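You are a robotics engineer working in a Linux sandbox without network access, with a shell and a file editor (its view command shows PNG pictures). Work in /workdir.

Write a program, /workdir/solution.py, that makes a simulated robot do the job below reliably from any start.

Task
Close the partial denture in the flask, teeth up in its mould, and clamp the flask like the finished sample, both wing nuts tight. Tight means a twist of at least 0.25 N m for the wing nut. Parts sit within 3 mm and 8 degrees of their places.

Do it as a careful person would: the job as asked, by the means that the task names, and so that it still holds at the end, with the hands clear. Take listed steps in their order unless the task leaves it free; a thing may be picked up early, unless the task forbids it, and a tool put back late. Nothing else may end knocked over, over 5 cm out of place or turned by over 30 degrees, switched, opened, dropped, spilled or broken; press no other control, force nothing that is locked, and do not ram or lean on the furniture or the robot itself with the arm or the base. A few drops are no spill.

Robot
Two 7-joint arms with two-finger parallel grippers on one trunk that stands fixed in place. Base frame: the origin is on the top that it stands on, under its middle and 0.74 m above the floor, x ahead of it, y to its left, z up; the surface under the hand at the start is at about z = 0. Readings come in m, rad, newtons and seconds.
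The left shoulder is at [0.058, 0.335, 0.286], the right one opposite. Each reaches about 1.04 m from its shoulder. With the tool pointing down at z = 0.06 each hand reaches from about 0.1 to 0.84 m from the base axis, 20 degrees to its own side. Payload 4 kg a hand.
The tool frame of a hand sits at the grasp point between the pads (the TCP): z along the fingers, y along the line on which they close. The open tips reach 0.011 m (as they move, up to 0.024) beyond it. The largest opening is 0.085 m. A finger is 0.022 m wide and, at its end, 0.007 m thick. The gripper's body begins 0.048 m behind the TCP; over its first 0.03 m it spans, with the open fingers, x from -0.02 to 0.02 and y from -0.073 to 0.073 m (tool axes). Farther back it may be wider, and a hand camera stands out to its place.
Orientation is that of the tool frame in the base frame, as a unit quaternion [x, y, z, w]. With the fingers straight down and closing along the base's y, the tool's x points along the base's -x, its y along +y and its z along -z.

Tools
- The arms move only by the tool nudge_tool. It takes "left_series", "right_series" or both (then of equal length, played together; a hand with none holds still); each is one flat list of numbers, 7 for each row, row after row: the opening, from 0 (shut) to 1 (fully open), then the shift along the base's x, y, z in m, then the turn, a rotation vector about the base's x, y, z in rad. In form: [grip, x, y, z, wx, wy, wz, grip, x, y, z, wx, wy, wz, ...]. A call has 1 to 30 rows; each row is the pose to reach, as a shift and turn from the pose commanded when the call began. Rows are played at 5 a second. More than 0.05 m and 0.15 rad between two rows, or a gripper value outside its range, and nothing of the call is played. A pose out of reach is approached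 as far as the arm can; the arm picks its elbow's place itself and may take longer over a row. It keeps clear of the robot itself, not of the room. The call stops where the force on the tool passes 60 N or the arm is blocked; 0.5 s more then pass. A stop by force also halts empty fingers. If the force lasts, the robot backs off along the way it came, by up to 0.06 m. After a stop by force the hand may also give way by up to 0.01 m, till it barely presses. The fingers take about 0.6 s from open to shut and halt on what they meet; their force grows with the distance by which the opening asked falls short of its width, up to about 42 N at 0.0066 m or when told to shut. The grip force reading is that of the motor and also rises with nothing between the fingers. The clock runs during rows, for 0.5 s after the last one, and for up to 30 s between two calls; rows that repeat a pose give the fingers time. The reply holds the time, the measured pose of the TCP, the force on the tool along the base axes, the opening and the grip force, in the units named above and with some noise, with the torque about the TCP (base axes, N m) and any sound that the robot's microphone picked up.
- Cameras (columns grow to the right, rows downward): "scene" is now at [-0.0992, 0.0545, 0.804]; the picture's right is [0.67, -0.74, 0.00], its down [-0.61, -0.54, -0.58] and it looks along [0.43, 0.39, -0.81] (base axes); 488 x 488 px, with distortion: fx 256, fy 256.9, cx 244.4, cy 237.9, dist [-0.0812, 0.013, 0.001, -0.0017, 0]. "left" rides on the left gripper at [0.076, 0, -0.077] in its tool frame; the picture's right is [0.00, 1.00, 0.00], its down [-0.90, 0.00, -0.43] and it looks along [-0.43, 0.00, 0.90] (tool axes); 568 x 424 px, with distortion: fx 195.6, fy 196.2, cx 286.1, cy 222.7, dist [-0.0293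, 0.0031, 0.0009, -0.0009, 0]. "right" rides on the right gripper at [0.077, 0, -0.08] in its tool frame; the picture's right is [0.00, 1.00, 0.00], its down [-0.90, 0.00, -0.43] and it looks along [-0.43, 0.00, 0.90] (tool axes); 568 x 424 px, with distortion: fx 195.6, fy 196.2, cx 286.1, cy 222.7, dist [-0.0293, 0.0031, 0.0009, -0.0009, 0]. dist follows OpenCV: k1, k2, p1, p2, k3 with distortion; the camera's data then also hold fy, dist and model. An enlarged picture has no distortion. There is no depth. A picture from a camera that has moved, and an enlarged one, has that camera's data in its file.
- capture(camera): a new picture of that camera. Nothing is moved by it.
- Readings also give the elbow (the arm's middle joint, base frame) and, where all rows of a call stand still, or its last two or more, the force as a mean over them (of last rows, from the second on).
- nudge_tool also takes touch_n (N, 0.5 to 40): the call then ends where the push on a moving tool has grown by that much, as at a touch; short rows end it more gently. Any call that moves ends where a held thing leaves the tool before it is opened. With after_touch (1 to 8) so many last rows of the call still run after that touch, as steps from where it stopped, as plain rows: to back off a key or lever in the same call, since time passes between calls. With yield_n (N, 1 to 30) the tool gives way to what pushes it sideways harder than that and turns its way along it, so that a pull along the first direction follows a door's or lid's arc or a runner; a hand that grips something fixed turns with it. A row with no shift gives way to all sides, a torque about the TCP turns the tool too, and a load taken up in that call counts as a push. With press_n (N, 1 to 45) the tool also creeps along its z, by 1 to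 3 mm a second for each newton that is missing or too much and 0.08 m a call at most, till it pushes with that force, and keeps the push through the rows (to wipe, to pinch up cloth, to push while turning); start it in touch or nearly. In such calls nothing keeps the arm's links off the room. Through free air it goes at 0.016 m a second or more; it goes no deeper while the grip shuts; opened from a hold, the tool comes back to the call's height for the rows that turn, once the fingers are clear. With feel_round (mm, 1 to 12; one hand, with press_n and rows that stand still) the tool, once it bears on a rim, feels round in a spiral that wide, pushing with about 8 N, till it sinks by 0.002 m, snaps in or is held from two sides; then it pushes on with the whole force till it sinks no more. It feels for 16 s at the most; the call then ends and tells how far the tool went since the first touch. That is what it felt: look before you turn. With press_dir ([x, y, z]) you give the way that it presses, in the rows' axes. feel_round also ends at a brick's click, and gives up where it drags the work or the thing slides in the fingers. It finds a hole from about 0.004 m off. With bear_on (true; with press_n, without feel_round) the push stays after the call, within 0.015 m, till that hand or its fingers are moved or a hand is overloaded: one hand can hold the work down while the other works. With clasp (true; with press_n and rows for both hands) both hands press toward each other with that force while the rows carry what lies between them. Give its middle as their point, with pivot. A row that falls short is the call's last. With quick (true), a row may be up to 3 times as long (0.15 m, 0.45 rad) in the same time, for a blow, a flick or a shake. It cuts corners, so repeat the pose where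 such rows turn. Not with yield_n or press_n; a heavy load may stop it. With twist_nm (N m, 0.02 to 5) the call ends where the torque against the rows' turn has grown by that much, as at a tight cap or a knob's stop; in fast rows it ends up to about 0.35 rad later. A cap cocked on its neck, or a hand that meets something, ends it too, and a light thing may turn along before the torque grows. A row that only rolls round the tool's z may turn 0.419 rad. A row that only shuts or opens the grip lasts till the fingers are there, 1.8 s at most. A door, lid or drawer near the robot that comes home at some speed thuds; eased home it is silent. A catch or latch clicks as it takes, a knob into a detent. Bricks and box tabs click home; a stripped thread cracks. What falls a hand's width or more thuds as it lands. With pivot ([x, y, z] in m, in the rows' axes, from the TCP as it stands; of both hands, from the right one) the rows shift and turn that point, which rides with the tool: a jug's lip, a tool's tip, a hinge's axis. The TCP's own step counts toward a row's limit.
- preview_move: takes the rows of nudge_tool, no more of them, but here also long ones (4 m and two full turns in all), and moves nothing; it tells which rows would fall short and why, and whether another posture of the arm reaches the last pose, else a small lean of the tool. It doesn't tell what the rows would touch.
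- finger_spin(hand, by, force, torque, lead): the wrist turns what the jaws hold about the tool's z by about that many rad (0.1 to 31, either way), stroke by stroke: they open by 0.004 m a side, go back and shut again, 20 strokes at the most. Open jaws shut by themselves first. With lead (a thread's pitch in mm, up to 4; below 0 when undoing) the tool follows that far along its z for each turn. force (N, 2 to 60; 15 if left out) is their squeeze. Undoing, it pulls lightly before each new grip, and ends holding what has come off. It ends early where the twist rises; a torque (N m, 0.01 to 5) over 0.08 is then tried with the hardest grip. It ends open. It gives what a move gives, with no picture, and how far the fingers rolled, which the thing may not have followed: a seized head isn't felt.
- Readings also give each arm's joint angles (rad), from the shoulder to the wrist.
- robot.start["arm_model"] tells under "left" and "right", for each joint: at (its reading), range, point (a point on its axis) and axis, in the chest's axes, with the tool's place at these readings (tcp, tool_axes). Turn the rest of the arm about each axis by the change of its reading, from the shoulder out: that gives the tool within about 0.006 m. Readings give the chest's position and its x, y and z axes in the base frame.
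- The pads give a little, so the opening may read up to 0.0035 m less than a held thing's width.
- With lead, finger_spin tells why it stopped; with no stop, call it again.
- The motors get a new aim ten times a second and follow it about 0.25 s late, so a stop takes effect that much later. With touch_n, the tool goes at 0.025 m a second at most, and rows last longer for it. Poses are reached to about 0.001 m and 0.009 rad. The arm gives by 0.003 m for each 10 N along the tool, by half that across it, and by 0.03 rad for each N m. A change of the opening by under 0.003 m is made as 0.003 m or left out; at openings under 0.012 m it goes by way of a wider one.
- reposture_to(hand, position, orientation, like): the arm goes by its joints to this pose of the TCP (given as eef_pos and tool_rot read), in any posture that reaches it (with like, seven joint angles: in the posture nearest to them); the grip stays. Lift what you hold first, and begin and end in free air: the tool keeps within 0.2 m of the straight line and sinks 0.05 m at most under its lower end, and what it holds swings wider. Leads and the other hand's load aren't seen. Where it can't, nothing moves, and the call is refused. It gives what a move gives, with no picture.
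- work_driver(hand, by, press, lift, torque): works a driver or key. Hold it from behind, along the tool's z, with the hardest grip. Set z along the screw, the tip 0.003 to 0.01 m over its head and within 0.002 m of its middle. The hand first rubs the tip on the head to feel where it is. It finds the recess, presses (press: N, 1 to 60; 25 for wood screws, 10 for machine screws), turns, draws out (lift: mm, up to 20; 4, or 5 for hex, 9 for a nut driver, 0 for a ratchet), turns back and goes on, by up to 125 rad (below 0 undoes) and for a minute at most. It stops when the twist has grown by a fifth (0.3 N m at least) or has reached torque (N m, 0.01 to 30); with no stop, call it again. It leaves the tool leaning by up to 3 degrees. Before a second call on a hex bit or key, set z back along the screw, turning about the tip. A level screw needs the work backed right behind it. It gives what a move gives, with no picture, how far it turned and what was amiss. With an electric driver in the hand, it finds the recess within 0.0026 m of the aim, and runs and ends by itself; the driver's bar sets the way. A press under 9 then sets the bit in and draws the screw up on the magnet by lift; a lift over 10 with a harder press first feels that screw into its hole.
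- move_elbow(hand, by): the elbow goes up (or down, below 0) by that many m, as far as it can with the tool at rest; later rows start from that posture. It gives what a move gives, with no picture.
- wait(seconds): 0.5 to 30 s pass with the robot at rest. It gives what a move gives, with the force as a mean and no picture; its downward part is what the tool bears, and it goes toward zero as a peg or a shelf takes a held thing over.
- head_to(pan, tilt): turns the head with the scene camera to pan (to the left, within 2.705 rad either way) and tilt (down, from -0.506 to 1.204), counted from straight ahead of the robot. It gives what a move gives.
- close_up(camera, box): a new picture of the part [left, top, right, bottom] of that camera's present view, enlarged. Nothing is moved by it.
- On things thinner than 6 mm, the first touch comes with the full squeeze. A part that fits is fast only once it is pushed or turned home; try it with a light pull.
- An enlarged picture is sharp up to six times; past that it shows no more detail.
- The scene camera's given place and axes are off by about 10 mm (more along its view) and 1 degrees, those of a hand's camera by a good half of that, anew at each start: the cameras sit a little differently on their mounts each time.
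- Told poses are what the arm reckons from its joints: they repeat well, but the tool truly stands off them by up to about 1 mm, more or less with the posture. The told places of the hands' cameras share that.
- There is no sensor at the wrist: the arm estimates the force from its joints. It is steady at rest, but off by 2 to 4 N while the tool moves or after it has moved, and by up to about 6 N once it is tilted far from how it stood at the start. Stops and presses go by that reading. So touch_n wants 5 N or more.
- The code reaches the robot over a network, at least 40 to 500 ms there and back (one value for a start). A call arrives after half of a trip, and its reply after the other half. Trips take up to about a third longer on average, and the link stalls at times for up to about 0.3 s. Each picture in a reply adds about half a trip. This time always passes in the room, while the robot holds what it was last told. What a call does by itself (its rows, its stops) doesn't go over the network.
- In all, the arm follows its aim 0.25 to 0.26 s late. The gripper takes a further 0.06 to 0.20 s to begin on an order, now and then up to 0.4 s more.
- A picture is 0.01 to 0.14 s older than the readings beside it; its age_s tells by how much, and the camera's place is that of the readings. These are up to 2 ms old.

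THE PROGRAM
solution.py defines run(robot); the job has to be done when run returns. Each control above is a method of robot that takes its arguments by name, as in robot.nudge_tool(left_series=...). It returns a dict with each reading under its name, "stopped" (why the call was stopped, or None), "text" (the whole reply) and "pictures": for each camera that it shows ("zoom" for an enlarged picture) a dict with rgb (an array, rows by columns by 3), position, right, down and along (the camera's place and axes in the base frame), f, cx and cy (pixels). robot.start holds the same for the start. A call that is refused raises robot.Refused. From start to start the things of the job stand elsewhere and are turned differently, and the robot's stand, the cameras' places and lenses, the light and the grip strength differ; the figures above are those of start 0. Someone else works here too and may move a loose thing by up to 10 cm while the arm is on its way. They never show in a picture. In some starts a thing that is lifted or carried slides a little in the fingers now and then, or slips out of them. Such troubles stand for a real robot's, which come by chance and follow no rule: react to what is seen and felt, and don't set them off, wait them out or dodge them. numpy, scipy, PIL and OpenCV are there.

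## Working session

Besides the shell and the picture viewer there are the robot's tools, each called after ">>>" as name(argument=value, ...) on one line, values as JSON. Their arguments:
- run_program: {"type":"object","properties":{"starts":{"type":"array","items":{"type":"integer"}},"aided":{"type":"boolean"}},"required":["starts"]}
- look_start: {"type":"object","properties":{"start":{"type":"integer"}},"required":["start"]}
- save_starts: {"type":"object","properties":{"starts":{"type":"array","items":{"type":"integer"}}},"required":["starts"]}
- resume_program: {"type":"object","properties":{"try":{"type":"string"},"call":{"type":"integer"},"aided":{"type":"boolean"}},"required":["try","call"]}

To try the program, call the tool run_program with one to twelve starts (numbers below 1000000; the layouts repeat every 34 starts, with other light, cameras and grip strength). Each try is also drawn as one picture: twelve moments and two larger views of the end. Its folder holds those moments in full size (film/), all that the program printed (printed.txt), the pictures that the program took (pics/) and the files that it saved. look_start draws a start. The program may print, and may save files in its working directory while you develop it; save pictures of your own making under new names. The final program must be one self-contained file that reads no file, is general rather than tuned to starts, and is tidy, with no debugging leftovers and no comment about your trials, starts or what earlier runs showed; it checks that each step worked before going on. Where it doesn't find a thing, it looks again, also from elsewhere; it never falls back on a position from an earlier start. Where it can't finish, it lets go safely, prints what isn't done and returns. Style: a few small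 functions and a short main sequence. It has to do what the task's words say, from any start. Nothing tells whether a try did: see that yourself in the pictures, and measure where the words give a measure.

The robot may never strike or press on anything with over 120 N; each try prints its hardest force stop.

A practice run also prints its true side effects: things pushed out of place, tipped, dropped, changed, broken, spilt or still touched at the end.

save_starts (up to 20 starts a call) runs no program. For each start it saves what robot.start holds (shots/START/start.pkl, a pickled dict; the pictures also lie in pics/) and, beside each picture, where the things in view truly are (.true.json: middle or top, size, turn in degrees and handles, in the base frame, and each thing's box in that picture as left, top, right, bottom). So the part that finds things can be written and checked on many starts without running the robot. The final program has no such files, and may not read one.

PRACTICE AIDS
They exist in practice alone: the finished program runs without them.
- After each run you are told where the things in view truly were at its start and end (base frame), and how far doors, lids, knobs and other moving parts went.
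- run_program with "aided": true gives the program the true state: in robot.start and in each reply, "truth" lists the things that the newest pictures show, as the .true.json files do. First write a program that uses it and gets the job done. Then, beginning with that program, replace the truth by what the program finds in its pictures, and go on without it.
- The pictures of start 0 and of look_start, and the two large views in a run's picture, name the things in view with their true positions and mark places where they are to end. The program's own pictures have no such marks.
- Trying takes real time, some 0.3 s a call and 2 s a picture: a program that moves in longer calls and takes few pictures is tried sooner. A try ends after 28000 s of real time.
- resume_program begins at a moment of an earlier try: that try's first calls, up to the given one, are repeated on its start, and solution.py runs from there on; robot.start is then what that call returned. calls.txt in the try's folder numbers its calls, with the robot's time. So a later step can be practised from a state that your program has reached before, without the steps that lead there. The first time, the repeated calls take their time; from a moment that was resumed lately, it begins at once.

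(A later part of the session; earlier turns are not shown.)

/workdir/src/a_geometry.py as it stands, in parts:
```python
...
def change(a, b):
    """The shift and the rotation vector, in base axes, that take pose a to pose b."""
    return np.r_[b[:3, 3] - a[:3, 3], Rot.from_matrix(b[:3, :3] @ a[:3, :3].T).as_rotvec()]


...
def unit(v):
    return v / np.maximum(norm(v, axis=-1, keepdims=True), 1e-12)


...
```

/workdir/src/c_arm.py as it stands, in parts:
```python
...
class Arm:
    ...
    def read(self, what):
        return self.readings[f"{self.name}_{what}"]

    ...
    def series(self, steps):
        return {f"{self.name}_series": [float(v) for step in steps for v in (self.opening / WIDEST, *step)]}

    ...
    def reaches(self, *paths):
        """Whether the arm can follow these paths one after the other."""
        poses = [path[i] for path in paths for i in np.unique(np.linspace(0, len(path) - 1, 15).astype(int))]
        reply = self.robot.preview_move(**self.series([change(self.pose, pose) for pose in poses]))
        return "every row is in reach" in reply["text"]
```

```bash
cd /workdir; cat src/f_job.py; cat dev/tail.py
```

```text
# ---------------------------------------------------------------- looking round

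STATIONS = (138, 96, 54, 12, -30, -72)
TILES = ((0, 0, 0.5, 0.5), (0.5, 0, 1, 0.5), (0, 0.35, 0.5, 0.85), (0.5, 0.35, 1, 0.85))


def look_round(bench, place, radius):
    """Pictures of the table from all the arms' stations that lie within the radius of a place."""
    views = []
    for arm in bench.arms:
        size = np.tile(arm.robot.start["pictures"][arm.name]["rgb"].shape[1::-1], 2)
        stations = [pose for pose in map(arm.station, STATIONS) if norm(pose[:2, 3] - place) < radius]
        if stations and norm(stations[0] - arm.pose) > norm(stations[-1] - arm.pose):
            stations.reverse()
        for pose in stations:
            make_way(bench, arm)
            travel(bench, arm, pose)
            if not arm.calibrated:
                arm.calibrate()
            arm.jaws(WIDEST)
            views += [arm.picture(size * tile) for tile in TILES]
    return views


def find_missing(bench, place, radii):
    """Looks ever farther round a place until all parts are found; returns the carved map."""
    for radius in radii:
        views = look_round(bench, place, radius)
        heights, before = carve(views), bench.clamp.pose
        missing = [part for part in bench.parts + [bench.sample] if not part.seen]
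        identify(views, heights, missing, [part for part in bench.things if part.seen and not part.seated])
        for part in bench.stack[1:]:
            part.pose = bench.clamp.pose @ inv(before) @ part.pose
        if all(part.seen for part in bench.parts):
            return heights
    raise Trouble("not found: " + ", ".join(part.kind.name for part in bench.parts if not part.seen))


def survey(bench):
    """Finds the parts, maps all else that is on the table and decides which arm does the work."""
    for arm in bench.arms:
        if not arm.calibrated:
            make_way(bench, next(other for other in bench.arms if other is not arm))
    heights = find_missing(bench, bench.middle, (0.62, 2, 2))
    bench.table, bench.others = obstacles(heights, bench.things)
    choose_worker(bench)


def turned(pose, angles):
    return [changed(pose, np.array([0, 0, 0, 0, 0, angle])) for angle in angles]


def right_way_round(view, part, cover):
    """Turns a part's pose by half a turn where its two ends fit the picture better so."""
    if part.kind.telltale:
        poses = part.pose, part.pose @ HALF_TURN
        scores = [fit(view, part.kind.telltale, pose, (0.0005,) * 3 + (0.005,) * 3, cover).score for pose in poses]
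        part.lead += scores[0] - scores[1]
        if part.lead < 0:
            part.pose, part.lead = poses[1], -part.lead


def locate(bench, arm, part):
    """Finds a part exactly from the hand that hovers over it."""
    view, cover = arm.look(part.points, margin=22), bench.cover(part)
    found = search(view, part.kind.shape, turned(part.pose, np.linspace(-0.24, 0.24, 7)), 0.015, ON_TABLE, cover)
    if found.score < 0.4:
        part.seen = False
        raise Trouble(f"the {part.kind.name} is not where it was")
    part.pose = found.pose
    right_way_round(view, part, cover)


def locate_base(bench, view, base, span):
    """Finds the part that another goes onto; the clamp and all that is in it follow."""
    starts = turned(base.pose, np.linspace(-8, 8, 5) * span)
    found = search(view, base.kind.shape, starts, span, ON_TABLE, bench.cover(base))
    if found.score < 0.35:
        bench.clamp.seen = False
        raise Trouble(f"the {base.kind.name} is not where it was")
    drift = flat(*found.pose[:2, 3], heading(found.pose), found.pose[2, 3]) @ inv(
        flat(*base.pose[:2, 3], heading(base.pose), base.pose[2, 3]))
    for part in bench.stack:
        part.pose = drift @ part.pose


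def look_at_seat(arm, part):
    near = norm(part.base.points - part.seat[:3, 3], axis=1) < max(0.05, part.kind.shape.points[:, 0].max() + 0.02)
    return arm.look(np.vstack([part.points, part.base.points[near]]))


# ---------------------------------------------------------------- moving the parts

def pick(bench, part, move):
    arm, grip = move.arm, move.grip
    arm.opening = min(WIDEST, grip.width + SPARE)
    travel(bench, arm, raised(part.pose @ grip.pose, HOVER))
    if not arm.calibrated:
        arm.calibrate()
    lead = part.pose
    locate(bench, arm, part)
    if abs(wrap(heading(part.pose) - heading(lead))) > 1:
        raise Trouble(f"the {part.kind.name} lies the other way round")
    tool = part.pose @ grip.pose
    arm.move(raised(tool, HOVER - 0.015))
    arm.move(tool, step=0.006, touch_n=9)
    arm.settle(tool)
    arm.jaws(0)
    if abs(arm.width - grip.width) > 0.004:
        raise Trouble(f"the fingers did not close on the {part.kind.name}")
    arm.load, arm.grip, arm.origin = part, Grip(inv(part.pose) @ arm.pose, arm.width), part.pose
    arm.move(raised(arm.pose, 0.015), step=0.008)


def let_go(arm, rise=0.04):
    """Opens the fingers round what they hold and takes the hand straight up."""
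    part, arm.load = arm.load, None
    arm.jaws(arm.grip.width + SPARE + 0.004)
    arm.move(raised(arm.pose, rise))
    return part


def set_down(bench, arm, pose):
    travel(bench, arm, raised(pose @ arm.grip.pose, 0.012))
    arm.sink(0.0135, touch=6)
    arm.load.pose = pose
    let_go(arm)


def locate_held(bench, view, arm, span):
    """Finds how a part sits in the fingers; it may have slid or swung in them."""
    part, tool = arm.load, view.tool
    slides = product((0, -0.12, 0.12, -0.25, 0.25), (0, 0.003, 0.006)) if span > 0.005 else [(0, 0)]
    starts = [tool @ frame((0, 0, 0.012 + slide), (0, swing, 0)) @ frame((0, 0, -0.012)) @ inv(arm.grip.pose)
              for swing, slide in slides]
    found = search(view, part.kind.shape, starts, span, (0.003, 0.0005, 0.002, 0.01, 0.04, 0.02), bench.cover(part),
                   axes=tool[:3, :3])
    if found.score < 0.35:
        raise Trouble(f"the {part.kind.name} does not sit in the fingers as it should")
    part.pose, arm.grip = found.pose, Grip(inv(found.pose) @ tool, arm.grip.width)


def line_up(bench, arm, turn, span):
    """Looks at the held part and its seat in one picture; returns the tool's pose with the part seated."""
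    part = arm.load
    part.pose = arm.pose @ inv(arm.grip.pose)
    view = look_at_seat(arm, part)
    locate_held(bench, view, arm, span)
    locate_base(bench, view, part.base, 1.5 * span)
    return part.seat @ turn @ arm.grip.pose


def put_in_place(bench, arm, goal):
    """Carries the held part over its seat and lowers it by sight until it bears on it."""
    part, hover = arm.load, arm.load.kind.hover
    turn = inv(part.seat) @ goal
    travel(bench, arm, raised(goal @ arm.grip.pose, 0.112 - goal[2, 3]))
    tool = line_up(bench, arm, turn, 0.008)
    arm.move(raised(tool, arm.pose[2, 3] - tool[2, 3]))
    arm.move(raised(tool, hover), step=0.006, touch_n=10)
    for _ in range(4):
        arm.settle(raised(tool, hover))
        tool = line_up(bench, arm, turn, 0.002)
        arm.settle(raised(tool, hover))
        arm.sink(hover + 0.003)
        if arm.pose[2, 3] - tool[2, 3] < 0.0012:
            part.pose = arm.pose @ inv(arm.grip.pose)
            return
        arm.move(raised(arm.pose, tool[2, 3] + hover - arm.pose[2, 3]))
    raise Trouble(f"the {part.kind.name} does not go into its place")


def check_seated(bench, arm, part):
    view, cover = look_at_seat(arm, part), bench.cover(part)
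    locate_base(bench, view, part.base, 0.003)
    found = search(view, part.kind.shape, [part.pose], 0.004, (0.003, 0.003, 0.002, 0.04, 0.04, 0.05), cover)
    part.pose, part.seen = found.pose, found.score > 0.35
    right_way_round(view, part, cover)
    off = min((np.abs(change(seat, part.pose)) for seat in seats(part)), key=lambda gap: gap[5])
    if not part.seen or (off > (0.002, 0.002, 0.0015, 0.07, 0.07, np.inf if part.kind is NUT else 0.1)).any():
        raise Trouble(f"the {part.kind.name} does not sit right")
    part.seated = True


def bring_on(bench, part):
    """Makes one move with a part: to its seat if it can, else to where that will be possible."""
    move = next_move(bench, part)
    pick(bench, part, move)
    if move.rest:
        set_down(bench, move.arm, move.goal)
        part.pose, part.rest = move.result, move.rest
    else:
        put_in_place(bench, move.arm, move.goal)
        let_go(move.arm, 0.004 if part.kind is NUT else 0.03)
        check_seated(bench, move.arm, part)
        part.slack = THREAD


# ---------------------------------------------------------------- the nuts

PITCH = 0.00125 / (2 * np.pi)   # per radian
THREAD = 12 * np.pi             # from where the thread takes a nut down to the bar
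ROUND_WINGS = 0.054
TIGHT = 0.5


def take_nut(bench, arm, nut, ahead=0.0):
    """Shuts the fingers on the hub of a nut on its stud, turned ahead of its wings by the given angle."""
    def tool():
        return nut.pose @ grip_for(nut.rest, nut.rest.holds[0]).pose

    def upright(twist):
        radius, bearing, height, _, _ = arm.polar(down(tool()[:3, 3], 0))
        return arm.pose_at(radius, bearing, height, twist, 0)

    def wings(near):
        return near + wrap(2 * (arm.polar(tool())[3] - ahead - near)) / 2

    if arm.opening != ROUND_WINGS:
        arm.jaws(ROUND_WINGS)
    if norm(arm.pose[:2, 3] - nut.pose[:2, 3]) > 0.01:
        travel(bench, arm, raised(upright(wings(0.7)), 0.03))
    else:
        arm.roll(wings(0.7) - arm.twist)
    watch_nut(bench, arm, nut)
    goal = upright(wings(arm.twist))
    arm.move(goal, step=0.006, touch_n=10)
    arm.settle(goal)
    arm.jaws(0)
    if abs(arm.width - 0.017) > 0.003:
        raise Trouble("the fingers did not close on the nut's hub")


def watch_nut(bench, arm, nut):
    """Looks how far a nut has really turned, and where its stud is now."""
    view = look_at_seat(arm, nut)
    locate_base(bench, view, nut.base, 0.004)
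    found = search(view, NUT.shape, turned(nut.pose, np.linspace(-0.6, 0.6, 9)), 0.002,
                   (0.001, 0.001, 0.001, 0.01, 0.01, 0.2), bench.cover(nut))
    if found.score < 0.3:
        raise Trouble("a nut is not to be seen on its stud")
    nut.slack += wrap(heading(found.pose) - heading(nut.pose))
    nut.pose = flat(*found.pose[:2, 3], heading(found.pose), nut.base.pose[2, 3] + 0.01 + PITCH * max(0, nut.slack))


def turn_nut(arm, nut, angle, **options):
    """Screws the gripped nut down by an angle; returns the twist that the hand then feels."""
    before = arm.twist
    arm.roll(-angle, -PITCH * angle, **options)
    angle = before - arm.twist
    nut.pose, nut.slack = nut.pose @ flat(0, 0, -angle, -PITCH * angle * (nut.slack > 0)), nut.slack - angle
    return arm.read("ft_torque")[2]


def run_down(bench, nut):
    """One stroke that takes a free nut nearer to the bar."""
    arm = bench.worker
    take_nut(bench, arm, nut)
    turn_nut(arm, nut, min(np.pi, arm.twist + 1.7, nut.slack - 0.5), twist_nm=0.6)
    arm.jaws(ROUND_WINGS)


def tighten(bench):
    """One short stroke on the nut that is behind, so that the bar comes down level."""
    arm = bench.worker
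    nut = max((nut for nut in bench.nuts if not nut.tight), key=lambda nut: nut.slack)
    take_nut(bench, arm, nut, ahead=0.38)
    twists = []
    while len(twists) < 3 and not nut.tight:
        twists.append(turn_nut(arm, nut, 0.24, rest=2))
        nut.tight = len(twists) > 1 and np.mean(twists[-2:]) > TIGHT
    arm.jaws(ROUND_WINGS)


# ---------------------------------------------------------------- the job

def free_hands(bench):
    """Puts back what a hand still holds, and takes the hands up off the work."""
    for arm in bench.arms:
        if arm.load:
            set_down(bench, arm, arm.origin)
        elif arm.pose[2, 3] < 0.16:
            arm.jaws(max(arm.opening, arm.width + SPARE))
            arm.play(between(arm.pose, raised(arm.pose, 0.05), 0.02, 1))


def repeat(bench, step, until, tries=6):
    """Repeats a step until its aim is met; after a trouble it frees the hands and looks for lost parts."""
    troubles = 0
    for _ in range(40):
        try:
            if troubles:
                free_hands(bench)
            lost = [part for part in bench.parts if not part.seen]
            if lost and bench.worker:
                bench.clamp.kind = stack(len(bench.stack) - 1)
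                find_missing(bench, lost[0].pose[:2, 3], (0.3, 0.62, 2))
                bench.clamp.kind = stack(0)
            if until():
                return
            step()
        except (Trouble, bench.worker.robot.Refused if bench.worker else Trouble) as trouble:
            troubles += 1
            print("Trouble:", trouble)
            if troubles == tries:
                raise
    raise Trouble("the work does not get on")


def do_job(bench):
    clamp = bench.clamp
    repeat(bench, lambda: survey(bench), lambda: bench.worker, tries=3)
    repeat(bench, lambda: bring_on(bench, clamp), lambda: can_work(bench.room([clamp]), bench.worker, clamp.pose))
    for part in bench.flask:
        repeat(bench, lambda: bring_on(bench, part), lambda: part.seated)
    for nut in bench.nuts:
        repeat(bench, lambda: bring_on(bench, nut), lambda: nut.seated)
        repeat(bench, lambda: run_down(bench, nut), lambda: nut.slack < 0.8)
    repeat(bench, lambda: tighten(bench), lambda: all(nut.tight for nut in bench.nuts))


def run(robot):
    bench = Bench(robot)
    try:
        do_job(bench)
        print("The denture is closed in the flask, and both wing nuts are tight.")
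    except (Trouble, robot.Refused) as trouble:
        undone = [f"the {part.kind.name} is not in its place" for part in bench.parts[1:] if not part.seated]
        print(f"Stopped, as {trouble}. Not done:", "; ".join(undone or ["the wing nuts are not both tight"]))
    free_hands(bench)


# ======== development log
import pickle,time,traceback
np.set_printoptions(precision=1,suppress=True,linewidth=200)
LOG=open('log.txt','w'); ST=dict(t=0,truth=[],n=0,calls=0,prev=0,t0=time.time())
def log(*a): print(f"{ST['t']:6.1f}",*a,file=LOG,flush=True)
def ps(T):
    e=Rot.from_matrix(T[:3,:3]).as_euler('ZYX',degrees=True); return f"[{T[0,3]*1e3:.1f} {T[1,3]*1e3:.1f} {T[2,3]*1e3:.1f} | {e[0]:.1f} {e[1]:.1f} {e[2]:.1f}]"
class Spy:
    def __init__(s,r): s.r=r; s.start=r.start; s.Refused=r.Refused
    def __getattr__(s,n):
        def f(**k):
            try: r=getattr(s.r,n)(**k)
            except s.r.Refused as e: log('REFUSED',n,e); raise
            ST['t']=r.get('t',ST['t']); ST['calls']+=1
            if r.get('truth'): ST['truth']=r['truth']
            txt=[x for x in r['text'].split('\n') if x and not x.startswith(('t:','left_','right_','chest','head','left joints','right joints'))]
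            if n=='preview_move':
                ST['prev']+=1
                if 'every row is in reach' not in r['text']: log('    preview:',r['text'][:260].replace('\n',' '))
            elif n!='close_up' and txt: log('    reply',n,str(txt)[:300])
            return r
        return f
NAMES={}
def shape_name(sh):
    for k in (LOWER,DENTURE,RING,LID,BAR,NUT,SAMPLE):
        if k.shape is sh: return k.name
    return 'mould' if sh is LOWER.telltale else 'clamp'
def vs_truth(sh,T):
    n=shape_name(sh); P=apply(T,(sh.points.min(0)+sh.points.max(0))/2); c=[t for t in ST['truth'] if n in t['name']]
    if not c: return ''
    t=min(c,key=lambda t:norm(P-t['centre'])); return f"err {(P-t['centre'])*1e3} yaw {(np.degrees(np.arctan2(T[1,0],T[0,0]))-t['yaw']+90)%360-90:.0f} tilt {t['tilt']}"
_search=search
def search(view,shape,starts,span,leeway,cover=(),keep=3,axes=np.eye(3)):
    f=_search(view,shape,starts,span,leeway,cover,keep,axes)
    if keep==3:
        if not hasattr(view,'n'): ST['n']+=1; view.n=ST['n']; view.im=np.clip(view.image,0,255).astype(np.uint8)[:,:,::-1].copy(); view.k=0
        col=((0,255,0),(0,0,255),(255,255,0))[view.k%3]; view.k+=1
        for q in view.pixels(apply(f.pose,shape.points[visible_edges(view,shape,f.pose,cover,500)])): cv2.circle(view.im,tuple(np.round(q*8).astype(int)),4,col,-1,cv2.LINE_AA,3)
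        cv2.imwrite(f'o{view.n:03d}.jpg',view.im); log(f'  o{view.n:03d}',shape_name(shape)[-8:],f'{f.score:.2f}',ps(f.pose),vs_truth(shape,f.pose))
    return f
def wrapfn(name,after=None,before=None):
    g=globals(); f=g[name]
    def w(*a,**k):
        if before: before(*a,**k)
        r=f(*a,**k)
        if after: after(r,*a,**k)
        return r
    g[name]=w
def a_move(m,b,p):
    q=m.arm.polar(p.pose@m.grip.pose); e=m.arm.polar(m.goal@m.grip.pose)
    log('MOVE',p.kind.name,m.arm.name,'seat' if not m.rest else 'relay' if m.rest is p.rest else 'setup',f'w{m.grip.width*1e3:.0f} r{q[0]:.2f} tw{np.degrees(q[3]):.0f} lean{np.degrees(q[4]):.0f} -> r{e[0]:.2f} tw{np.degrees(e[3]):.0f}',ps(m.goal),f"(real {time.time()-ST['t0']:.0f}s, previews {ST['prev']})")
wrapfn('next_move',a_move)
def a_ident(r,views,H,missing,known):
    log('IDENT',len(views),'views')
    for p in missing: log('   ',p.kind.name,*((ps(p.pose),vs_truth(p.kind.shape,p.pose)) if p.seen else ['MISSING']))
    ST['id']=ST.get('id',0)+1; cv2.imwrite(f"carve{ST['id']}.png",cv2.applyColorMap((np.sqrt(H/.2)*255).astype(np.uint8),cv2.COLORMAP_TURBO)[::-1,::-1])
    pickle.dump([dict(im=cv2.imencode('.jpg',np.clip(v.image,0,255).astype(np.uint8),[1,96])[1],camera=v.camera,tool=v.tool,f=v.f,centre=v.centre,width=v.width) for v in views],open(f"views{ST['id']}.pkl",'wb'))
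wrapfn('identify',a_ident)
wrapfn('find_mount',lambda r,a,v:log('MOUNT',a.name,round(r,2),a.mount_error*1e3))
wrapfn('choose_worker',lambda r,b:(log('WORKER',b.worker.name),pickle.dump((b.others,b.table),open('map.pkl','wb'))))
wrapfn('right_way_round',lambda r,v,p,c:p.kind.telltale and log('     lead',p.kind.name[-7:],round(p.lead,2),vs_truth(p.kind.shape,p.pose)))
wrapfn('travel',lambda r,b,a,g:log('  at',a.name,ps(a.pose),np.degrees(a.read('joint angles')).round(),'elbow',round(a.read('elbow')[2],2)))
wrapfn('turn_nut',lambda r,a,n,x,**k:log(f'  turn {np.degrees(x):.0f} slack {np.degrees(n.slack):.0f} T {r} F',a.read('wrist_force'),'w',a.width,'tw',round(np.degrees(a.twist))))
wrapfn('pick',lambda r,b,p,m:log('  picked w',m.arm.grip.width))
_sink=Arm.sink
def sink(s,d,**k):
    z=s.pose[2,3]; r=_sink(s,d,**k); log(f'  sank {(z-s.pose[2,3])*1e3:.1f} of {d*1e3:.1f}',r,s.read('wrist_force')); return r
Arm.sink=sink
_print=print
def print(*a,**k):
    _print(*a,**k)
    if 'file' not in k: log('PRINT',*a)
_run=run
def run(robot):
    try: _run(Spy(robot))
    except Exception: log(traceback.format_exc()); raise
    finally: log('END real',round(time.time()-ST['t0']),'calls',ST['calls'],'previews',ST['prev'])
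```

```bash
cd /workdir; cat src/b_vision.py src/d_scene.py
```

```text
# ---------------------------------------------------------------- fitting shapes to pictures

class View:
    """An enlarged picture of a hand camera, with the pose and the opening of its hand."""

    def __init__(self, arm, picture):
        self.arm, self.tool, self.width = arm, arm.pose, arm.width
        self.f, self.centre = picture["f"], np.array([picture["cx"], picture["cy"]])
        axes = Rot.from_matrix(np.c_[picture["right"], picture["down"], picture["along"]])
        self.mount = inv(self.tool) @ frame(picture["position"], axes.as_rotvec())
        self.image = cv2.GaussianBlur(picture["rgb"].astype(np.float32), (0, 0), 0.8)
        self.size = np.array(self.image.shape[1::-1])

    @property
    def camera(self):
        return self.tool @ changed(self.mount, self.arm.mount_error)

    def pixels(self, points):
        seen = apply(inv(self.camera), points)
        return self.centre + self.f * seen[..., :2] / np.maximum(seen[..., 2:], 1e-3)

    def shows(self, pixels, border=0):
        return ((pixels >= border) & (pixels <= self.size - 1 - border)).all(-1)

    def fingers(self):
        return apply(self.tool, finger_triangles(self.width))


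def sample(image, pixels):
    return cv2.remap(image, pixels.astype(np.float32), None, cv2.INTER_LINEAR, borderMode=cv2.BORDER_REPLICATE)


def hidden(eye, points, mesh):
    """Which of the points the triangles hide from the eye."""
    a, b, c = (mesh - eye).transpose(1, 0, 2)
    normal = np.cross(b - a, c - a)
    offset = (normal * a).sum(1)
    a, b, c, normal, offset = (v[offset < 0] for v in (a, b, c, normal, offset))
    rays = unit(points - eye)
    i, j = np.nonzero((rays @ np.cross(a, b).T <= 0) & (rays @ np.cross(b, c).T <= 0) & (rays @ np.cross(c, a).T <= 0))
    result = np.zeros(len(points), bool)
    result[i[offset[j] / (rays[i] * normal[j]).sum(1) < norm(points[i] - eye, axis=1) - 0.0012]] = True
    return result


def visible_edges(view, shape, pose, cover=(), most=1200):
    """Indices of the shape's edge points that should show as edges in the view."""
    eye = view.camera[:3, 3]
    sight = unit(apply(inv(pose), eye) - shape.points)
    left, right = (sight * shape.left).sum(1) > 0, (sight * shape.right).sum(1) > 0
    across = np.abs((sight * shape.tangents).sum(1)) < 0.95
    index = np.nonzero(((left != right) | (shape.sharp & left)) & across)[0]
    index = index[view.shows(view.pixels(apply(pose, shape.points[index])), 4)]
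    index = index[::len(index) // most + 1]
    mesh = np.concatenate([apply(pose, shape.triangles), view.fingers(), *cover])
    return index[~hidden(eye, apply(pose, shape.points[index]), mesh)]


def edge_normals(view, points, tangents):
    pixels = view.pixels(points)
    return pixels, unit(view.pixels(points + 1e-4 * tangents) - pixels)[:, ::-1] * (1, -1)


def match_edges(view, points, tangents, reach):
    """Looks across each edge point for an edge in the picture: its normal, pixel and weight."""
    pixels, normals = edge_normals(view, points, tangents)
    spread = max(0.9, reach * view.f / np.median(norm(points - view.camera[:3, 3], axis=1)))
    step = max(0.5, spread / 8)
    offsets = np.arange(-int(2.5 * spread / step) - 2, int(2.5 * spread / step) + 3) * step
    lines = pixels[:, None] + normals[:, None] * offsets[:, None]
    profile = sum(sample(view.image, lines + k * normals[:, None, ::-1] * (1, -1)) for k in (-1.5, 0, 1.5)) / 3
    slope = norm(profile[:, 2:] - profile[:, :-2], axis=2) / (2 * step * np.sqrt(profile[:, 1:-1].mean(2) / 100 + 0.2))
    a, b, c = slope[:, :-2], slope[:, 1:-1], slope[:, 2:]
    at = offsets[2:-2] + step * np.clip(0.5 * (a - c) / np.minimum(a - 2 * b + c, -1e-6), -0.5, 0.5)
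    weight = ((b >= a) & (b > c)) * b ** 2 / (b ** 2 + 36) * np.exp(-0.5 * (at / spread) ** 2)
    best = np.arange(len(points)), weight.argmax(1)
    return normals, pixels + normals * at[best][:, None], weight[best]


def misfit(view, points, normals, targets):
    """How far the points lie off their matched edges (m), and the direction in which that grows."""
    camera = view.camera
    rays = np.c_[(targets - view.centre) / view.f, np.ones(len(targets))]
    across = unit(np.c_[normals, -(normals * rays[:, :2]).sum(1)]) @ camera[:3, :3].T
    return ((points - camera[:3, 3]) * across).sum(1), across


@dataclass
class Fit:
    pose: np.ndarray
    score: float


def fit(view, shape, start, leeway, cover=(), axes=np.eye(3)):
    """Refines a pose; leeway is how far it may be off in shift and turn along the given axes."""
    prior = np.kron(np.eye(2), axes.T) / np.array(leeway)[:, None]
    pose = start
    for turn, reach in enumerate((1.5, 1, 0.7, 0.5, 0.35, 0.25, 0.2)):
        if turn % 3 == 0:
            index = visible_edges(view, shape, pose, cover)
        if len(index) < 25:
            return Fit(start, 0.0)
        points = apply(pose, shape.points[index])
        normals, targets, weights = match_edges(view, points, shape.tangents[index] @ pose[:3, :3].T, reach / 1000)
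        off, across = misfit(view, points, normals, targets)
        trust = np.sqrt(weights * 100 / len(index)) / max(0.0002, reach / 2000)
        rows = np.vstack([np.c_[across, np.cross(points - pose[:3, 3], across)] * trust[:, None], prior])
        pose = changed(pose, np.linalg.lstsq(rows, np.r_[-off * trust, prior @ change(pose, start)], rcond=None)[0])
    return Fit(pose, weights.mean())


def edge_field(view, blur):
    """The picture's edges as vectors of twice their angle, smoothed over so many pixels."""
    image = cv2.GaussianBlur(view.image, (0, 0), max(0.3, blur / 2))
    gx, gy = (cv2.Sobel(image, cv2.CV_32F, *order) / 8 for order in ((1, 0), (0, 1)))
    xx, yy, xy = (gx * gx).sum(2), (gy * gy).sum(2), (gx * gy).sum(2)
    floor = (image.mean(2) / 100 + 0.2) * 30 / (1 + blur / 2) ** 2
    return cv2.GaussianBlur(np.dstack([xx - yy, 2 * xy]) / (xx + yy + floor)[..., None], (0, 0), max(0.5, blur / 2))


def agreement(view, edges, points, tangents, shifts):
    """For each shift of the edge points, how well they agree with the picture's edge field."""
    _, n = edge_normals(view, points, tangents)
    doubled = np.c_[n[:, 0] ** 2 - n[:, 1] ** 2, 2 * n[:, 0] * n[:, 1]]
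    return (sample(edges, view.pixels(points + shifts[:, None])) * doubled).sum(2).mean(1)


def level_shifts(span, step):
    line = np.arange(-round(span / step), round(span / step) + 1) * step
    return np.array([(x, y, 0) for x in line for y in line])


def search(view, shape, starts, span, leeway, cover=(), keep=3, axes=np.eye(3)):
    """The best fit near any of the starts, each of which may be off by span on the level."""
    step = max(0.0008, span / 9)
    edges = edge_field(view, step * view.f / norm(starts[0][:3, 3] - view.camera[:3, 3]))
    shifts, found = level_shifts(span, step), []
    for start in starts:
        index = visible_edges(view, shape, start, cover, most=260)
        if len(index) >= 15:
            scores = agreement(view, edges, apply(start, shape.points[index]),
                               shape.tangents[index] @ start[:3, :3].T, shifts)
            found.append(Fit(shifted(start, shifts[scores.argmax()]), scores.max()))
    found.sort(key=lambda f: -f.score)
    fits = [fit(view, shape, f.pose, leeway, cover, axes) for f in found[:keep]]
    return max(fits, key=lambda f: f.score, default=Fit(starts[0], 0.0))


def find_mount(arm, views):
    """Works out how the camera truly sits on the hand, from pictures of the finger pads."""
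    pads = [(view, apply(view.tool, points), tangents @ view.tool[:3, :3].T)
            for view in views for points, tangents in [pad_edges(view.width)]]
    view, points, tangents = pads[0]
    arm.mount_error, edges = np.zeros(6), edge_field(view, 5)
    shifts = np.array([level_shifts(0.021, 0.001) + (0, 0, z) for z in np.arange(-9, 10) * 0.003])
    scores = [agreement(view, edges, points, tangents, -layer @ view.tool[:3, :3].T) for layer in shifts]
    arm.mount_error[:3] = shifts.reshape(-1, 3)[np.argmax(scores)]
    for reach in (1, 1, 0.7, 0.5, 0.4, 0.3, 0.2, 0.2, 0.15, 0.15):
        rows, gaps, found = [25 * np.eye(6)[3:]], [-25 * arm.mount_error[3:]], []
        for view, points, tangents in pads:
            normals, targets, weights = match_edges(view, points, tangents, reach / 1000)
            off, across = misfit(view, points, normals, targets)
            trust = 1000 * np.sqrt(weights / np.hypot(1, off / 0.0001))
            axes, lever = view.tool[:3, :3], points - view.camera[:3, 3]
            rows.append(trust[:, None] * np.c_[across @ axes, np.cross(lever, across) @ axes])
            gaps.append(off * trust)
            found.append(weights.mean())
        arm.mount_error += np.linalg.lstsq(np.vstack(rows), np.concatenate(gaps), rcond=None)[0]
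    return np.mean(found)


# ---------------------------------------------------------------- the parts

@dataclass(eq=False)
class Rest:
    """A way in which a part may lie on the table, and the holds that the fingers can then take.

    A hold gives, in mm and degrees: x, y and heading of the tool, the width between the fingers and the
    height of their tips. The first hold is the one with which the part is set up or put in its place.
    """
    holds: tuple
    pose: np.ndarray = field(default_factory=frame)

    @property
    def upright(self):
        return self.pose[2, 2] > 0.9


@dataclass(eq=False)
class Kind:
    name: str
    shape: Shape
    rests: list
    warmth: float = None        # log of red over blue about its middle
    seat: float = 0.0           # the height of its foot over that of the part that it goes onto
    hover: float = 0.0          # how high over its seat it is lined up
    telltale: Shape = None      # the edges that tell one end from the other


@cache
def stack(count):
    by_stud = Rest([(x, 0, 90, 8, 58) for x in (-58, 58)])
    return Kind("clamp", Shape(stack_faces(count), 1.3), [by_stud], None if count else -0.4)


def by_sides(tip):
    return [Rest([(0, 0, 0, 56, tip), (0, 0, 90, 78, tip)])]


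STUDS = (-0.058, 0.058)
NUT_ON_SIDE = Rest([(0, -9.5, 90, 40, 2), (0, -5.5, 90, 40, 2), (0, 1.5, 0, 18, 2)],
                   frame((0, 0.0105, 0.0085), (np.pi / 2, 0, 0)))
DENTURE_SHAPE = Shape(denture_faces(), 0.5)
SAMPLE = Kind("finished sample", Shape(stack_faces(7), 1.3), [Rest([])], 0.26)
LOWER = Kind("lower flask half", Shape(lower_faces(), 0.9), by_sides(7), 0.2, 0.012, 0.008, Shape(mould_faces(), 0.5))
DENTURE = Kind("denture", DENTURE_SHAPE, [Rest([(0, 0, 0, 13.5, 4.5), (0, 0, 90, 36, 2)])], 0.12, 0.018, 0.009,
               DENTURE_SHAPE)
RING = Kind("flask ring", Shape(ring_faces(), 0.9), by_sides(6), -0.35, 0.022, 0.014)
LID = Kind("flask lid", Shape(lid_faces(), 0.7), by_sides(7), 0.9, 0.018, 0.01)
BAR = Kind("pressure bar", Shape(bar_faces(), 0.8), [Rest([(0, 0, 0, 22, 2)])], -0.08, 0.067, 0.034)
NUT = Kind("wing nut", Shape(nut_faces(), 0.5), [Rest([(0, 0, 0, 17, 5)]), NUT_ON_SIDE], -0.18, 0.0175, 0.015)
ON_TABLE = (0.01, 0.01, 0.001, 0.004, 0.004, 0.2)


@dataclass(eq=False)
class Part:
    kind: Kind
    base: "Part" = None         # the part that it goes onto
    offset: float = 0.0         # where along that part
    pose: np.ndarray = None
    rest: Rest = None
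    seen: bool = False          # whether it is believed to be at that pose
    lead: float = 0.0           # how much better that pose has fitted than the one half a turn round
    seated: bool = False
    slack: float = 0.0          # of a nut on its stud: the angle still to turn until it meets the bar
    tight: bool = False

    @property
    def points(self):
        return apply(self.pose, self.kind.shape.points)

    @property
    def mesh(self):
        return apply(self.pose, self.kind.shape.triangles)

    @property
    def seat(self):
        return self.base.pose @ frame((self.offset, 0, self.kind.seat))


# ---------------------------------------------------------------- the map of the table

CELL, CORNER, CELLS = 0.003, np.array([-0.6, -1.2]), (540, 800)
LEVELS = (0.005, 0.012, 0.02, 0.03, 0.045, 0.06, 0.08, 0.1, 0.12, 0.15, 0.17)
UNSEEN = 0.18
POSTS = (((0, 0), 1.0), ((0.06, 0.33), 0.35), ((0.06, -0.33), 0.35))


def cells(points):
    index = np.clip(np.round((points[..., :2] - CORNER) / CELL).astype(int), 0, np.array(CELLS) - 1)
    return index[..., 0], index[..., 1]


def grown(grid, by):
    size = 2 * round(by / CELL) + 1
    return cv2.dilate(grid, cv2.getStructuringElement(cv2.MORPH_ELLIPSE, (size, size)))


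def painted(mesh, grid=None, corner=CORNER):
    """A grid that holds the height of these triangles over each cell."""
    grid = np.zeros(CELLS, np.float32) if grid is None else grid
    for triangle in mesh[np.argsort(mesh[:, :, 2].max(1))]:
        corners = np.round((triangle[:, 1::-1] - corner[::-1]) / CELL * 16).astype(np.int32)
        cv2.fillConvexPoly(grid, corners, float(triangle[:, 2].max()), shift=4)
    return grid


def bare_table(view):
    """Which pixels show the bare table: smooth, and of the blue that most of it has."""
    red, green, blue = np.log(view.image + 4).transpose(2, 0, 1)
    tint = np.dstack([blue - red, green - (red + blue) / 2, blue])
    bluish = (tint[..., 0] > 0.25) & (np.abs(tint[..., 1]) < 0.08) & (blue > 4)
    if bluish.mean() < 0.02:
        return np.zeros(blue.shape, np.uint8)
    off = cv2.GaussianBlur(tint, (0, 0), 1) - np.median(tint[bluish], axis=0)
    smooth = cv2.morphologyEx(blue, cv2.MORPH_GRADIENT, np.ones((3, 3))) < 0.1
    bare = smooth & (np.abs(off[..., 0]) < 0.14) & (np.abs(off[..., 1]) < 0.04) & (off[..., 2] > -0.6)
    return cv2.morphologyEx(bare.astype(np.uint8), cv2.MORPH_OPEN, np.ones((7, 7)))


def carve(views):
    """For each cell, the lowest height through which some view shows the bare table."""
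    heights = np.full(CELLS, UNSEEN, np.float32)
    i, j = np.ogrid[:CELLS[0], :CELLS[1]]
    for view in views:
        view.bare = bare_table(view)
        lens = np.array([[view.f, 0, view.centre[0]], [0, view.f, view.centre[1]], [0, 0, 1]]) @ inv(view.camera)[:3]
        for z in LEVELS:
            m = lens @ np.array([[0, CELL, CORNER[0]], [CELL, 0, CORNER[1]], [0, 0, z], [0, 0, 1]])
            free = cv2.warpPerspective(view.bare, m, CELLS[::-1], flags=cv2.INTER_NEAREST | cv2.WARP_INVERSE_MAP)
            heights[(free > 0) & (m[2, 0] * j + m[2, 1] * i + m[2, 2] > 0) & (heights > z)] = z
    return np.where(heights > LEVELS[0], heights, 0)


def post_gap(points):
    """How near these points come to the robot's mast and to the columns of its arms."""
    return min(np.where(points[..., 2] < top, norm(points[..., :2] - place, axis=-1), 1).min() for place, top in POSTS) - 0.046


def obstacles(heights, parts):
    """From the carved map: the table's top, and safe heights for all that is on it except these parts."""
    table = np.zeros(CELLS, np.uint8)
    cv2.fillConvexPoly(table, cv2.convexHull(cv2.findNonZero((heights == 0).astype(np.uint8))), 1)
    known = grown((painted(np.concatenate([part.mesh for part in parts])) > 0).astype(np.uint8), 0.015) > 0
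    posts = np.zeros(CELLS, np.uint8)
    posts[cells(np.array([place for place, _ in POSTS]))] = 1
    posts = grown(posts, 0.06) > 0
    result = np.minimum(0.7 * (CELL * cv2.distanceTransform(1 - table, cv2.DIST_L2, 5) - 0.05), UNSEEN).clip(0)
    count, labels = cv2.connectedComponents(((heights > 0) & (grown(1 - table, 0.021) == 0)).astype(np.uint8))
    for blob in (labels == label for label in range(1, count)):
        if blob.sum() > 12 and known[blob].mean() < 0.6:
            unknown = heights * (blob & ~known & ~posts)
            if not posts[blob].any():   # it may be wider at the top than at the foot
                unknown = grown((unknown > 0) * unknown.max(), 0.15 * unknown.max())
            result = np.maximum(result, unknown)
    return grown(1 - table, 0.03) == 0, result


# ---------------------------------------------------------------- finding the parts

@cache
def stencils(kind, rest):
    """For each heading, a filter that answers to the part's outline with bare table round it."""
    result = []
    for yaw in np.radians(np.arange(0, 180 if rest.upright else 360, 10)):
        mesh = apply(flat(0, 0, yaw) @ rest.pose, kind.shape.triangles)
        half = round(np.abs(mesh[..., :2]).max() / CELL) + 6
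        height = painted(mesh, np.zeros((2 * half + 1,) * 2, np.float32), np.full(2, -half * CELL))
        core, rim = height > 0.15 * height.max(), (grown(height, 0.012) > 0) & (grown(height, 0.006) == 0)
        result.append((yaw, (core / core.sum() - rim / rim.sum()).astype(np.float32)))
    return result


def likely_places(occupied, wanted, kind, rest):
    """Where the map shows something with the outline of such a part, and how clearly."""
    yaws, filters = zip(*stencils(kind, rest))
    answers = np.array([cv2.filter2D(occupied, -1, f) for f in filters])
    best = answers.max(0) * wanted
    for _ in range(8):
        i, j = np.unravel_index(best.argmax(), CELLS)
        if best[i, j] > 0.4:
            yield flat(*(CORNER + CELL * np.array([i, j])), yaws[answers[:, i, j].argmax()]), best[i, j]
        cv2.circle(best, (int(j), int(i)), 8, 0, -1)


def clearness(view, place, radius):
    """How good a view is of this place: near, steep, and with bare table to be seen round it."""
    if not view.shows(view.pixels(place), 15):
        return 0
    pixels = view.pixels(np.c_[circle(radius) + place[:2], np.zeros(20)])
    bare = view.bare[tuple(pixels[view.shows(pixels)].round().astype(int).T[::-1])].sum() / 20
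    return bare ** 2 * view.camera[2, 3] / norm(view.camera[:3, 3] - place) ** 2


def warmth(view, kind, pose):
    a, b = 0.55 * kind.shape.points.max(0)[:2]
    height = 0.012 if kind.name == "clamp" else 0.7 * kind.shape.points[:, 2].max()
    middle = np.array([(x * a, y * b, height) for x, y in product(np.linspace(-1, 1, 7), repeat=2)])
    red, _, blue = np.log(sample(view.image, view.pixels(apply(pose, middle))[None])[0] + 4).T
    return np.mean(red - blue)


def examine(views, kind, rest, place):
    """Fits a part to the clearest views of a place; the score is for its edges and its colour."""
    radius = norm(kind.shape.points[:, :2], axis=1).max()
    views = sorted(views, key=lambda view: -clearness(view, place[:3, 3], radius + 0.008))[:2]
    turns = np.radians((-8, 0, 8) if radius > 0.03 else range(-40, 41, 10))
    starts = [place @ flat(0, 0, turn + flip) @ rest.pose for turn in turns for flip in (0, np.pi)]
    fits = [search(view, kind.shape, starts, 0.007, ON_TABLE, keep=2) for view in views]
    off = 0 if kind.warmth is None else min(abs(warmth(v, kind, f.pose) - kind.warmth) for v, f in zip(views, fits))
    return Fit(max(fits, key=lambda f: f.score).pose, np.mean([f.score for f in fits]) - 0.6 * max(0, off - 0.15))


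def area(kind, pose):
    """The cells on and closely round a part."""
    grid = np.zeros(CELLS, np.uint8)
    i, j = cells(apply(pose, kind.shape.points))
    cv2.fillConvexPoly(grid, cv2.convexHull(np.c_[j, i].astype(np.int32)), 1)
    return grown(grid, 0.003) > 0


def identify(views, heights, missing, known):
    """Gives each missing part the place that fits it best among those that no other part has."""
    occupied, free = (heights > 0).astype(np.float32), np.ones(CELLS, bool)
    for part in known:
        free &= ~area(part.kind, part.pose)
    found = [(outline + f.score, kind, rest, f.pose)
             for kind in {part.kind for part in missing} for rest in kind.rests
             for place, outline in likely_places(occupied, free, kind, rest)
             for f in [examine(views, kind, rest, place)] if f.score > 0.4 and outline + f.score > 1.27]
    for _, kind, rest, pose in sorted(found, key=lambda entry: -entry[0]):
        part = next((part for part in missing if part.kind is kind and not part.seen), None)
        if part and free[area(kind, pose)].mean() > 0.7:
            part.pose, part.rest, part.seen = pose, rest, True
            free &= ~area(kind, pose)
```

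```bash
cd /workdir; cat dev/collect.py | head -120; cat dev/layouts.txt | head -40; cat build.sh
```

```text
exec(open('/workdir/dev/mech.py').read())
def polar(a,sh,r,az,z,tw):
    p=a.pose; d=p[:2,3]-sh; az0=np.arctan2(d[1],d[0]); s0=np.array([norm(d),az0,p[2,3],wrap(heading(p)-az0-np.pi)]); s1=np.array([r,az,z,tw])
    n=int(max(abs(s1[1]-s0[1])/.1,abs(s1[1]+s1[3]-s0[1]-s0[3])/.13,abs(s1[0]-s0[0])/.03,abs(s1[2]-s0[2])/.03))+1
    Ts=[]
    for i in range(1,n+1):
        r_,az_,z_,tw_=s0+(s1-s0)*i/n; Ts.append(down((sh[0]+r_*np.cos(az_),sh[1]+r_*np.sin(az_),z_),az_+np.pi+tw_))
    cur=a.pose
    while Ts:
        part,Ts=Ts[:20],Ts[20:]
        seq=[];b=cur
        for T in part:
            d=change(b,T); m=int(max(1,np.ceil(norm(d[:3])/.048),np.ceil(norm(d[3:])/.145))); seq+=[changed(b,d*i/m) for i in range(1,m+1)]; b=T
        for j in range(0,len(seq),29):
            s=seq[j:j+29]; s=s+[s[-1]]
            a.call('nudge_tool',**{a.h+'_series':[float(x) for T in s for x in (a.grip,*change(cur,T))]}); cur=s[-1]
def shot(a,box,out,tag):
    pic=dict(a.call('close_up',camera=a.h,box=box)['pictures']['zoom']); pic.update(tcp=a.last[a.h+'_eef_pos'],quat=a.last[a.h+'_tool_rot'],width=a.width,hand=a.h,tag=tag,box=box)
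    pic['rgb']=cv2.imencode('.png',pic['rgb'])[1]; out.append(pic)
def run(robot):
    out=[]; arms=[Arm(robot,h) for h in ('left','right')]; S=[np.array([.06,.33]),np.array([.06,-.33])]
    pan,tilt=robot.start['head pan, tilt']; sc=robot.start['pictures']['scene']; gaze=(sc['position']-sc['along']*sc['position'][2]/sc['along'][2])[:2]; print('gaze',gaze)
    order=(0,1) if robot.start['left_eef_pos'][1]>.2 else (1,0)
    for i in order:
        a=arms[i]; s=1-2*i; polar(a,S[i],.35,s*np.radians(54),.33,s*np.pi/2); a.say('parked')
    for i in order:
        a=arms[i]; s=1-2*i; a.last=arms[1-i].last if arms[1-i].last['t']>a.last['t'] else a.last
        first=True
        for az in np.radians((138,96,54,12,-30,-72)):
            p=S[i]+.35*np.array([np.cos(az),s*np.sin(az)])
            if norm(p-gaze)>.62: continue
            polar(a,S[i],.35,s*az,.33,s*np.pi/2); a.say('station')
            for box in ([0,0,284,212],[284,0,568,212],[0,150,284,362],[284,150,568,362]): shot(a,box,out,('station',round(np.degrees(az))))
            if first and abs(az)<1:
                first=False
                for w in (.05,.02,.085):
                    a.jaw(w,2)
                    if w==.085: shot(a,[160,225,280,315],out,('finger',w)); shot(a,[290,225,410,315],out,('finger',w))
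                    else: shot(a,[196,205,376,340],out,('finger',w))
        polar(a,S[i],.35,s*np.radians(54),.33,s*np.pi/2)
    pickle.dump(out,open('survey.pkl','wb'))
--- 0 [0.4658, 0.5909, 0.2773] [0.3745, 0.0357, 0.3065] [0.731, 0.948]
    flask clamp [0.429, 0.599, 0.047] [0.148, 0.08, 0.094] 1.0 0 [0.0, 0.094] 
    lower flask half [0.467, 0.446, 0.016] [0.078, 0.056, 0.032] 173.0 0 [0.0, 0.032] 
    partial denture [0.223, 0.511, 0.008] [0.036, 0.015, 0.015] -144.0 0 [0.0, 0.015] 
    flask ring [0.246, 0.714, 0.012] [0.078, 0.056, 0.024] -63.0 0 [0.0, 0.024] 
    flask lid [0.338, 0.425, 0.008] [0.078, 0.056, 0.015] 58.0 0 [0.0, 0.015] 
    pressure bar [0.211, 0.355, 0.005] [0.142, 0.022, 0.01] 92.0 0 [0.0, 0.01] 
    wing nut [0.254, 0.597, 0.009] [0.04, 0.017, 0.021] 69.0 90 [0.0, 0.017] 
    wing nut [0.353, 0.73, 0.009] [0.04, 0.017, 0.021] 139.0 90 [0.0, 0.017] 
    folded yellow t-shirt [0.352, -0.105, 0.031] [0.189, 0.229, 0.021] 91.0 0 [0.018, 0.043] 
    folded yellow t-shirt [0.349, -0.109, 0.01] [0.189, 0.229, 0.021] 89.0 0 [-0.002, 0.022] 
    finished sample [0.104, 0.52, 0.049] [0.156, 0.08, 0.098] 105.0 0 [0.0, 0.098] 
--- 1 [0.4837, 0.5471, 0.2803] [0.3763, 0.005, 0.3539] [0.625, 1.059]
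    flask clamp [0.52, 0.403, 0.047] [0.148, 0.08, 0.094] -89.0 0 [0.0, 0.094] 
    lower flask half [0.456, 0.187, 0.016] [0.078, 0.056, 0.032] -72.0 0 [0.0, 0.032] 
    partial denture [0.413, 0.732, 0.008] [0.036, 0.015, 0.015] 143.0 0 [0.0, 0.015] 
    flask ring [0.329, 0.524, 0.012] [0.078, 0.056, 0.024] -170.0 0 [0.0, 0.024] 
    flask lid [0.185, 0.286, 0.008] [0.078, 0.056, 0.015] -74.0 0 [0.0, 0.015] 
    pressure bar [0.295, 0.35, 0.005] [0.142, 0.022, 0.01] 117.0 0 [0.0, 0.01] 
    wing nut [0.397, 0.364, 0.009] [0.04, 0.017, 0.021] 63.0 90 [0.0, 0.017] 
    wing nut [0.449, 0.65, 0.009] [0.04, 0.017, 0.021] 21.0 90 [0.0, 0.017] 
    folded yellow t-shirt [0.402, -0.155, 0.031] [0.189, 0.229, 0.021] 91.0 0 [0.018, 0.043] 
    folded yellow t-shirt [0.399, -0.159, 0.01] [0.189, 0.229, 0.021] 89.0 0 [-0.002, 0.022] 
    finished sample [0.154, 0.47, 0.049] [0.156, 0.08, 0.098] 105.0 0 [0.0, 0.098] 
--- 2 [0.4716, 0.5085, 0.2908] [0.4522, 0.0839, 0.25] [0.415, 1.037]
    flask clamp [0.449, 0.626, 0.047] [0.148, 0.08, 0.094] 101.0 0 [0.0, 0.094] 
    lower flask half [0.482, 0.28, 0.016] [0.078, 0.056, 0.032] -41.0 0 [0.0, 0.032] 
    partial denture [0.247, 0.594, 0.008] [0.036, 0.015, 0.015] 112.0 0 [0.0, 0.015] 
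    flask ring [0.383, 0.404, 0.012] [0.078, 0.056, 0.024] -125.0 0 [0.0, 0.024] 
    flask lid [0.356, 0.295, 0.008] [0.078, 0.056, 0.015] -29.0 0 [0.0, 0.015] 
    pressure bar [0.241, 0.318, 0.005] [0.142, 0.022, 0.01] 76.0 0 [0.0, 0.01] 
    wing nut [0.385, 0.505, 0.009] [0.04, 0.017, 0.021] -19.0 90 [0.0, 0.017] 
    wing nut [0.47, 0.487, 0.009] [0.04, 0.017, 0.021] -131.0 90 [0.0, 0.017] 
    folded yellow t-shirt [0.352, -0.105, 0.031] [0.189, 0.229, 0.021] 91.0 0 [0.018, 0.043] 
    folded yellow t-shirt [0.349, -0.109, 0.01] [0.189, 0.229, 0.021] 89.0 0 [-0.002, 0.022] 
    finished sample [0.104, 0.52, 0.049] [0.156, 0.08, 0.098] 105.0 0 [0.0, 0.098] 
--- 3 [0.4027, 0.4802, 0.3701] [0.376, 0.0158, 0.3669] [0.859, 0.791]
    flask clamp [0.318, 0.403, 0.047] [0.148, 0.08, 0.094] -15.0 0 [0.0, 0.094] 
    lower flask half [0.368, 0.531, 0.016] [0.078, 0.056, 0.032] -92.0 0 [0.0, 0.032] 
    partial denture [0.342, 0.648, 0.008] [0.036, 0.015, 0.015] 2.0 0 [0.0, 0.015] 
#!/bin/sh
cd /workdir; cat src/[a-z]_*.py > solution.py
if [ "$1" != final ]; then cat dev/tail.py $2 >> solution.py; fi
python -c "import ast;ast.parse(open('/workdir/solution.py').read())" && wc -l solution.py
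```

```bash
cd /workdir; python - <<'E'
p='src/c_arm.py'; s=open(p).read()
old=s[s.index('        poses = [path[i] for path in paths'):]
new='''        steps = [np.zeros(6)]
        for pose in (path[i] for path in paths for i in np.unique(np.linspace(0, len(path) - 1, 15).astype(int))):
            step = change(self.pose, pose)
            axis = unit(step[3:])
            step[3:] += 2 * np.pi * axis * round((steps[-1][3:] - step[3:]) @ axis / (2 * np.pi))
            steps.append(step)
        try:
            return "every row is in reach" in self.robot.preview_move(**self.series(steps[1:]))["text"]
        except self.robot.Refused:
            return False
'''
s=s.replace(old,new); open(p,'w').write(s)
E
./build.sh dev
```

```text
1451 solution.py
```

>>> run_program(starts=[0], aided=true)

```text
start 0: the program ran to its end; ended at 266 s after 229 calls; force stops 0; side effects: none; picture: runs/025_start0/film.png
truly, at the start (base frame, m): flask clamp middle [0.429, 0.599, 0.047], turned 1.0 degrees; lower flask half middle [0.467, 0.446, 0.016], turned 173.0 degrees; partial denture middle [0.223, 0.511, 0.008], turned -144.0 degrees; flask ring middle [0.246, 0.714, 0.012], turned -63.0 degrees; flask lid middle [0.338, 0.425, 0.008], turned 58.0 degrees; pressure bar middle [0.211, 0.355, 0.005], turned 92.0 degrees; wing nut middle [0.254, 0.597, 0.009], turned 69.0 degrees; wing nut middle [0.353, 0.73, 0.009], turned 139.0 degrees; folded yellow t-shirt middle [0.352, -0.105, 0.031], turned 91.0 degrees; folded yellow t-shirt middle [0.349, -0.109, 0.01], turned 89.0 degrees; finished sample middle [0.104, 0.52, 0.049], turned 105.0 degrees
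truly, at the end (base frame, m): flask clamp middle [0.429, 0.599, 0.047], turned 1.0 degrees; lower flask half middle [0.43, 0.599, 0.028], turned -179.0 degrees; partial denture middle [0.43, 0.6, 0.038], turned -178.0 degrees; flask ring middle [0.246, 0.714, 0.012], turned -63.0 degrees; flask lid middle [0.338, 0.425, 0.008], turned 58.0 degrees; pressure bar middle [0.211, 0.355, 0.005], turned 92.0 degrees; wing nut middle [0.254, 0.597, 0.009], turned 69.0 degrees; wing nut middle [0.353, 0.73, 0.009], turned 139.0 degrees; finished sample middle [0.104, 0.52, 0.049], turned 105.0 degrees
truly, parts that move: teal box right back ear turns from 90 (shut) to 0 (open) degrees: 0 at the start, 0 to 0 on the way, 0 at the end
Trouble: the denture does not sit right
Trouble: no way was found to move the flask ring
Trouble: no way was found to move the flask ring
Trouble: no way was found to move the flask ring
Trouble: no way was found to move the flask ring
Trouble: no way was found to move the flask ring
Trouble: no way was found to move the flask ring
Stopped, as no way was found to move the flask ring. Not done: the flask ring is not in its place; the flask lid is not in its place; the pressure bar is not in its place; the wing nut is not in its place; the wing nut is not in its place
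```

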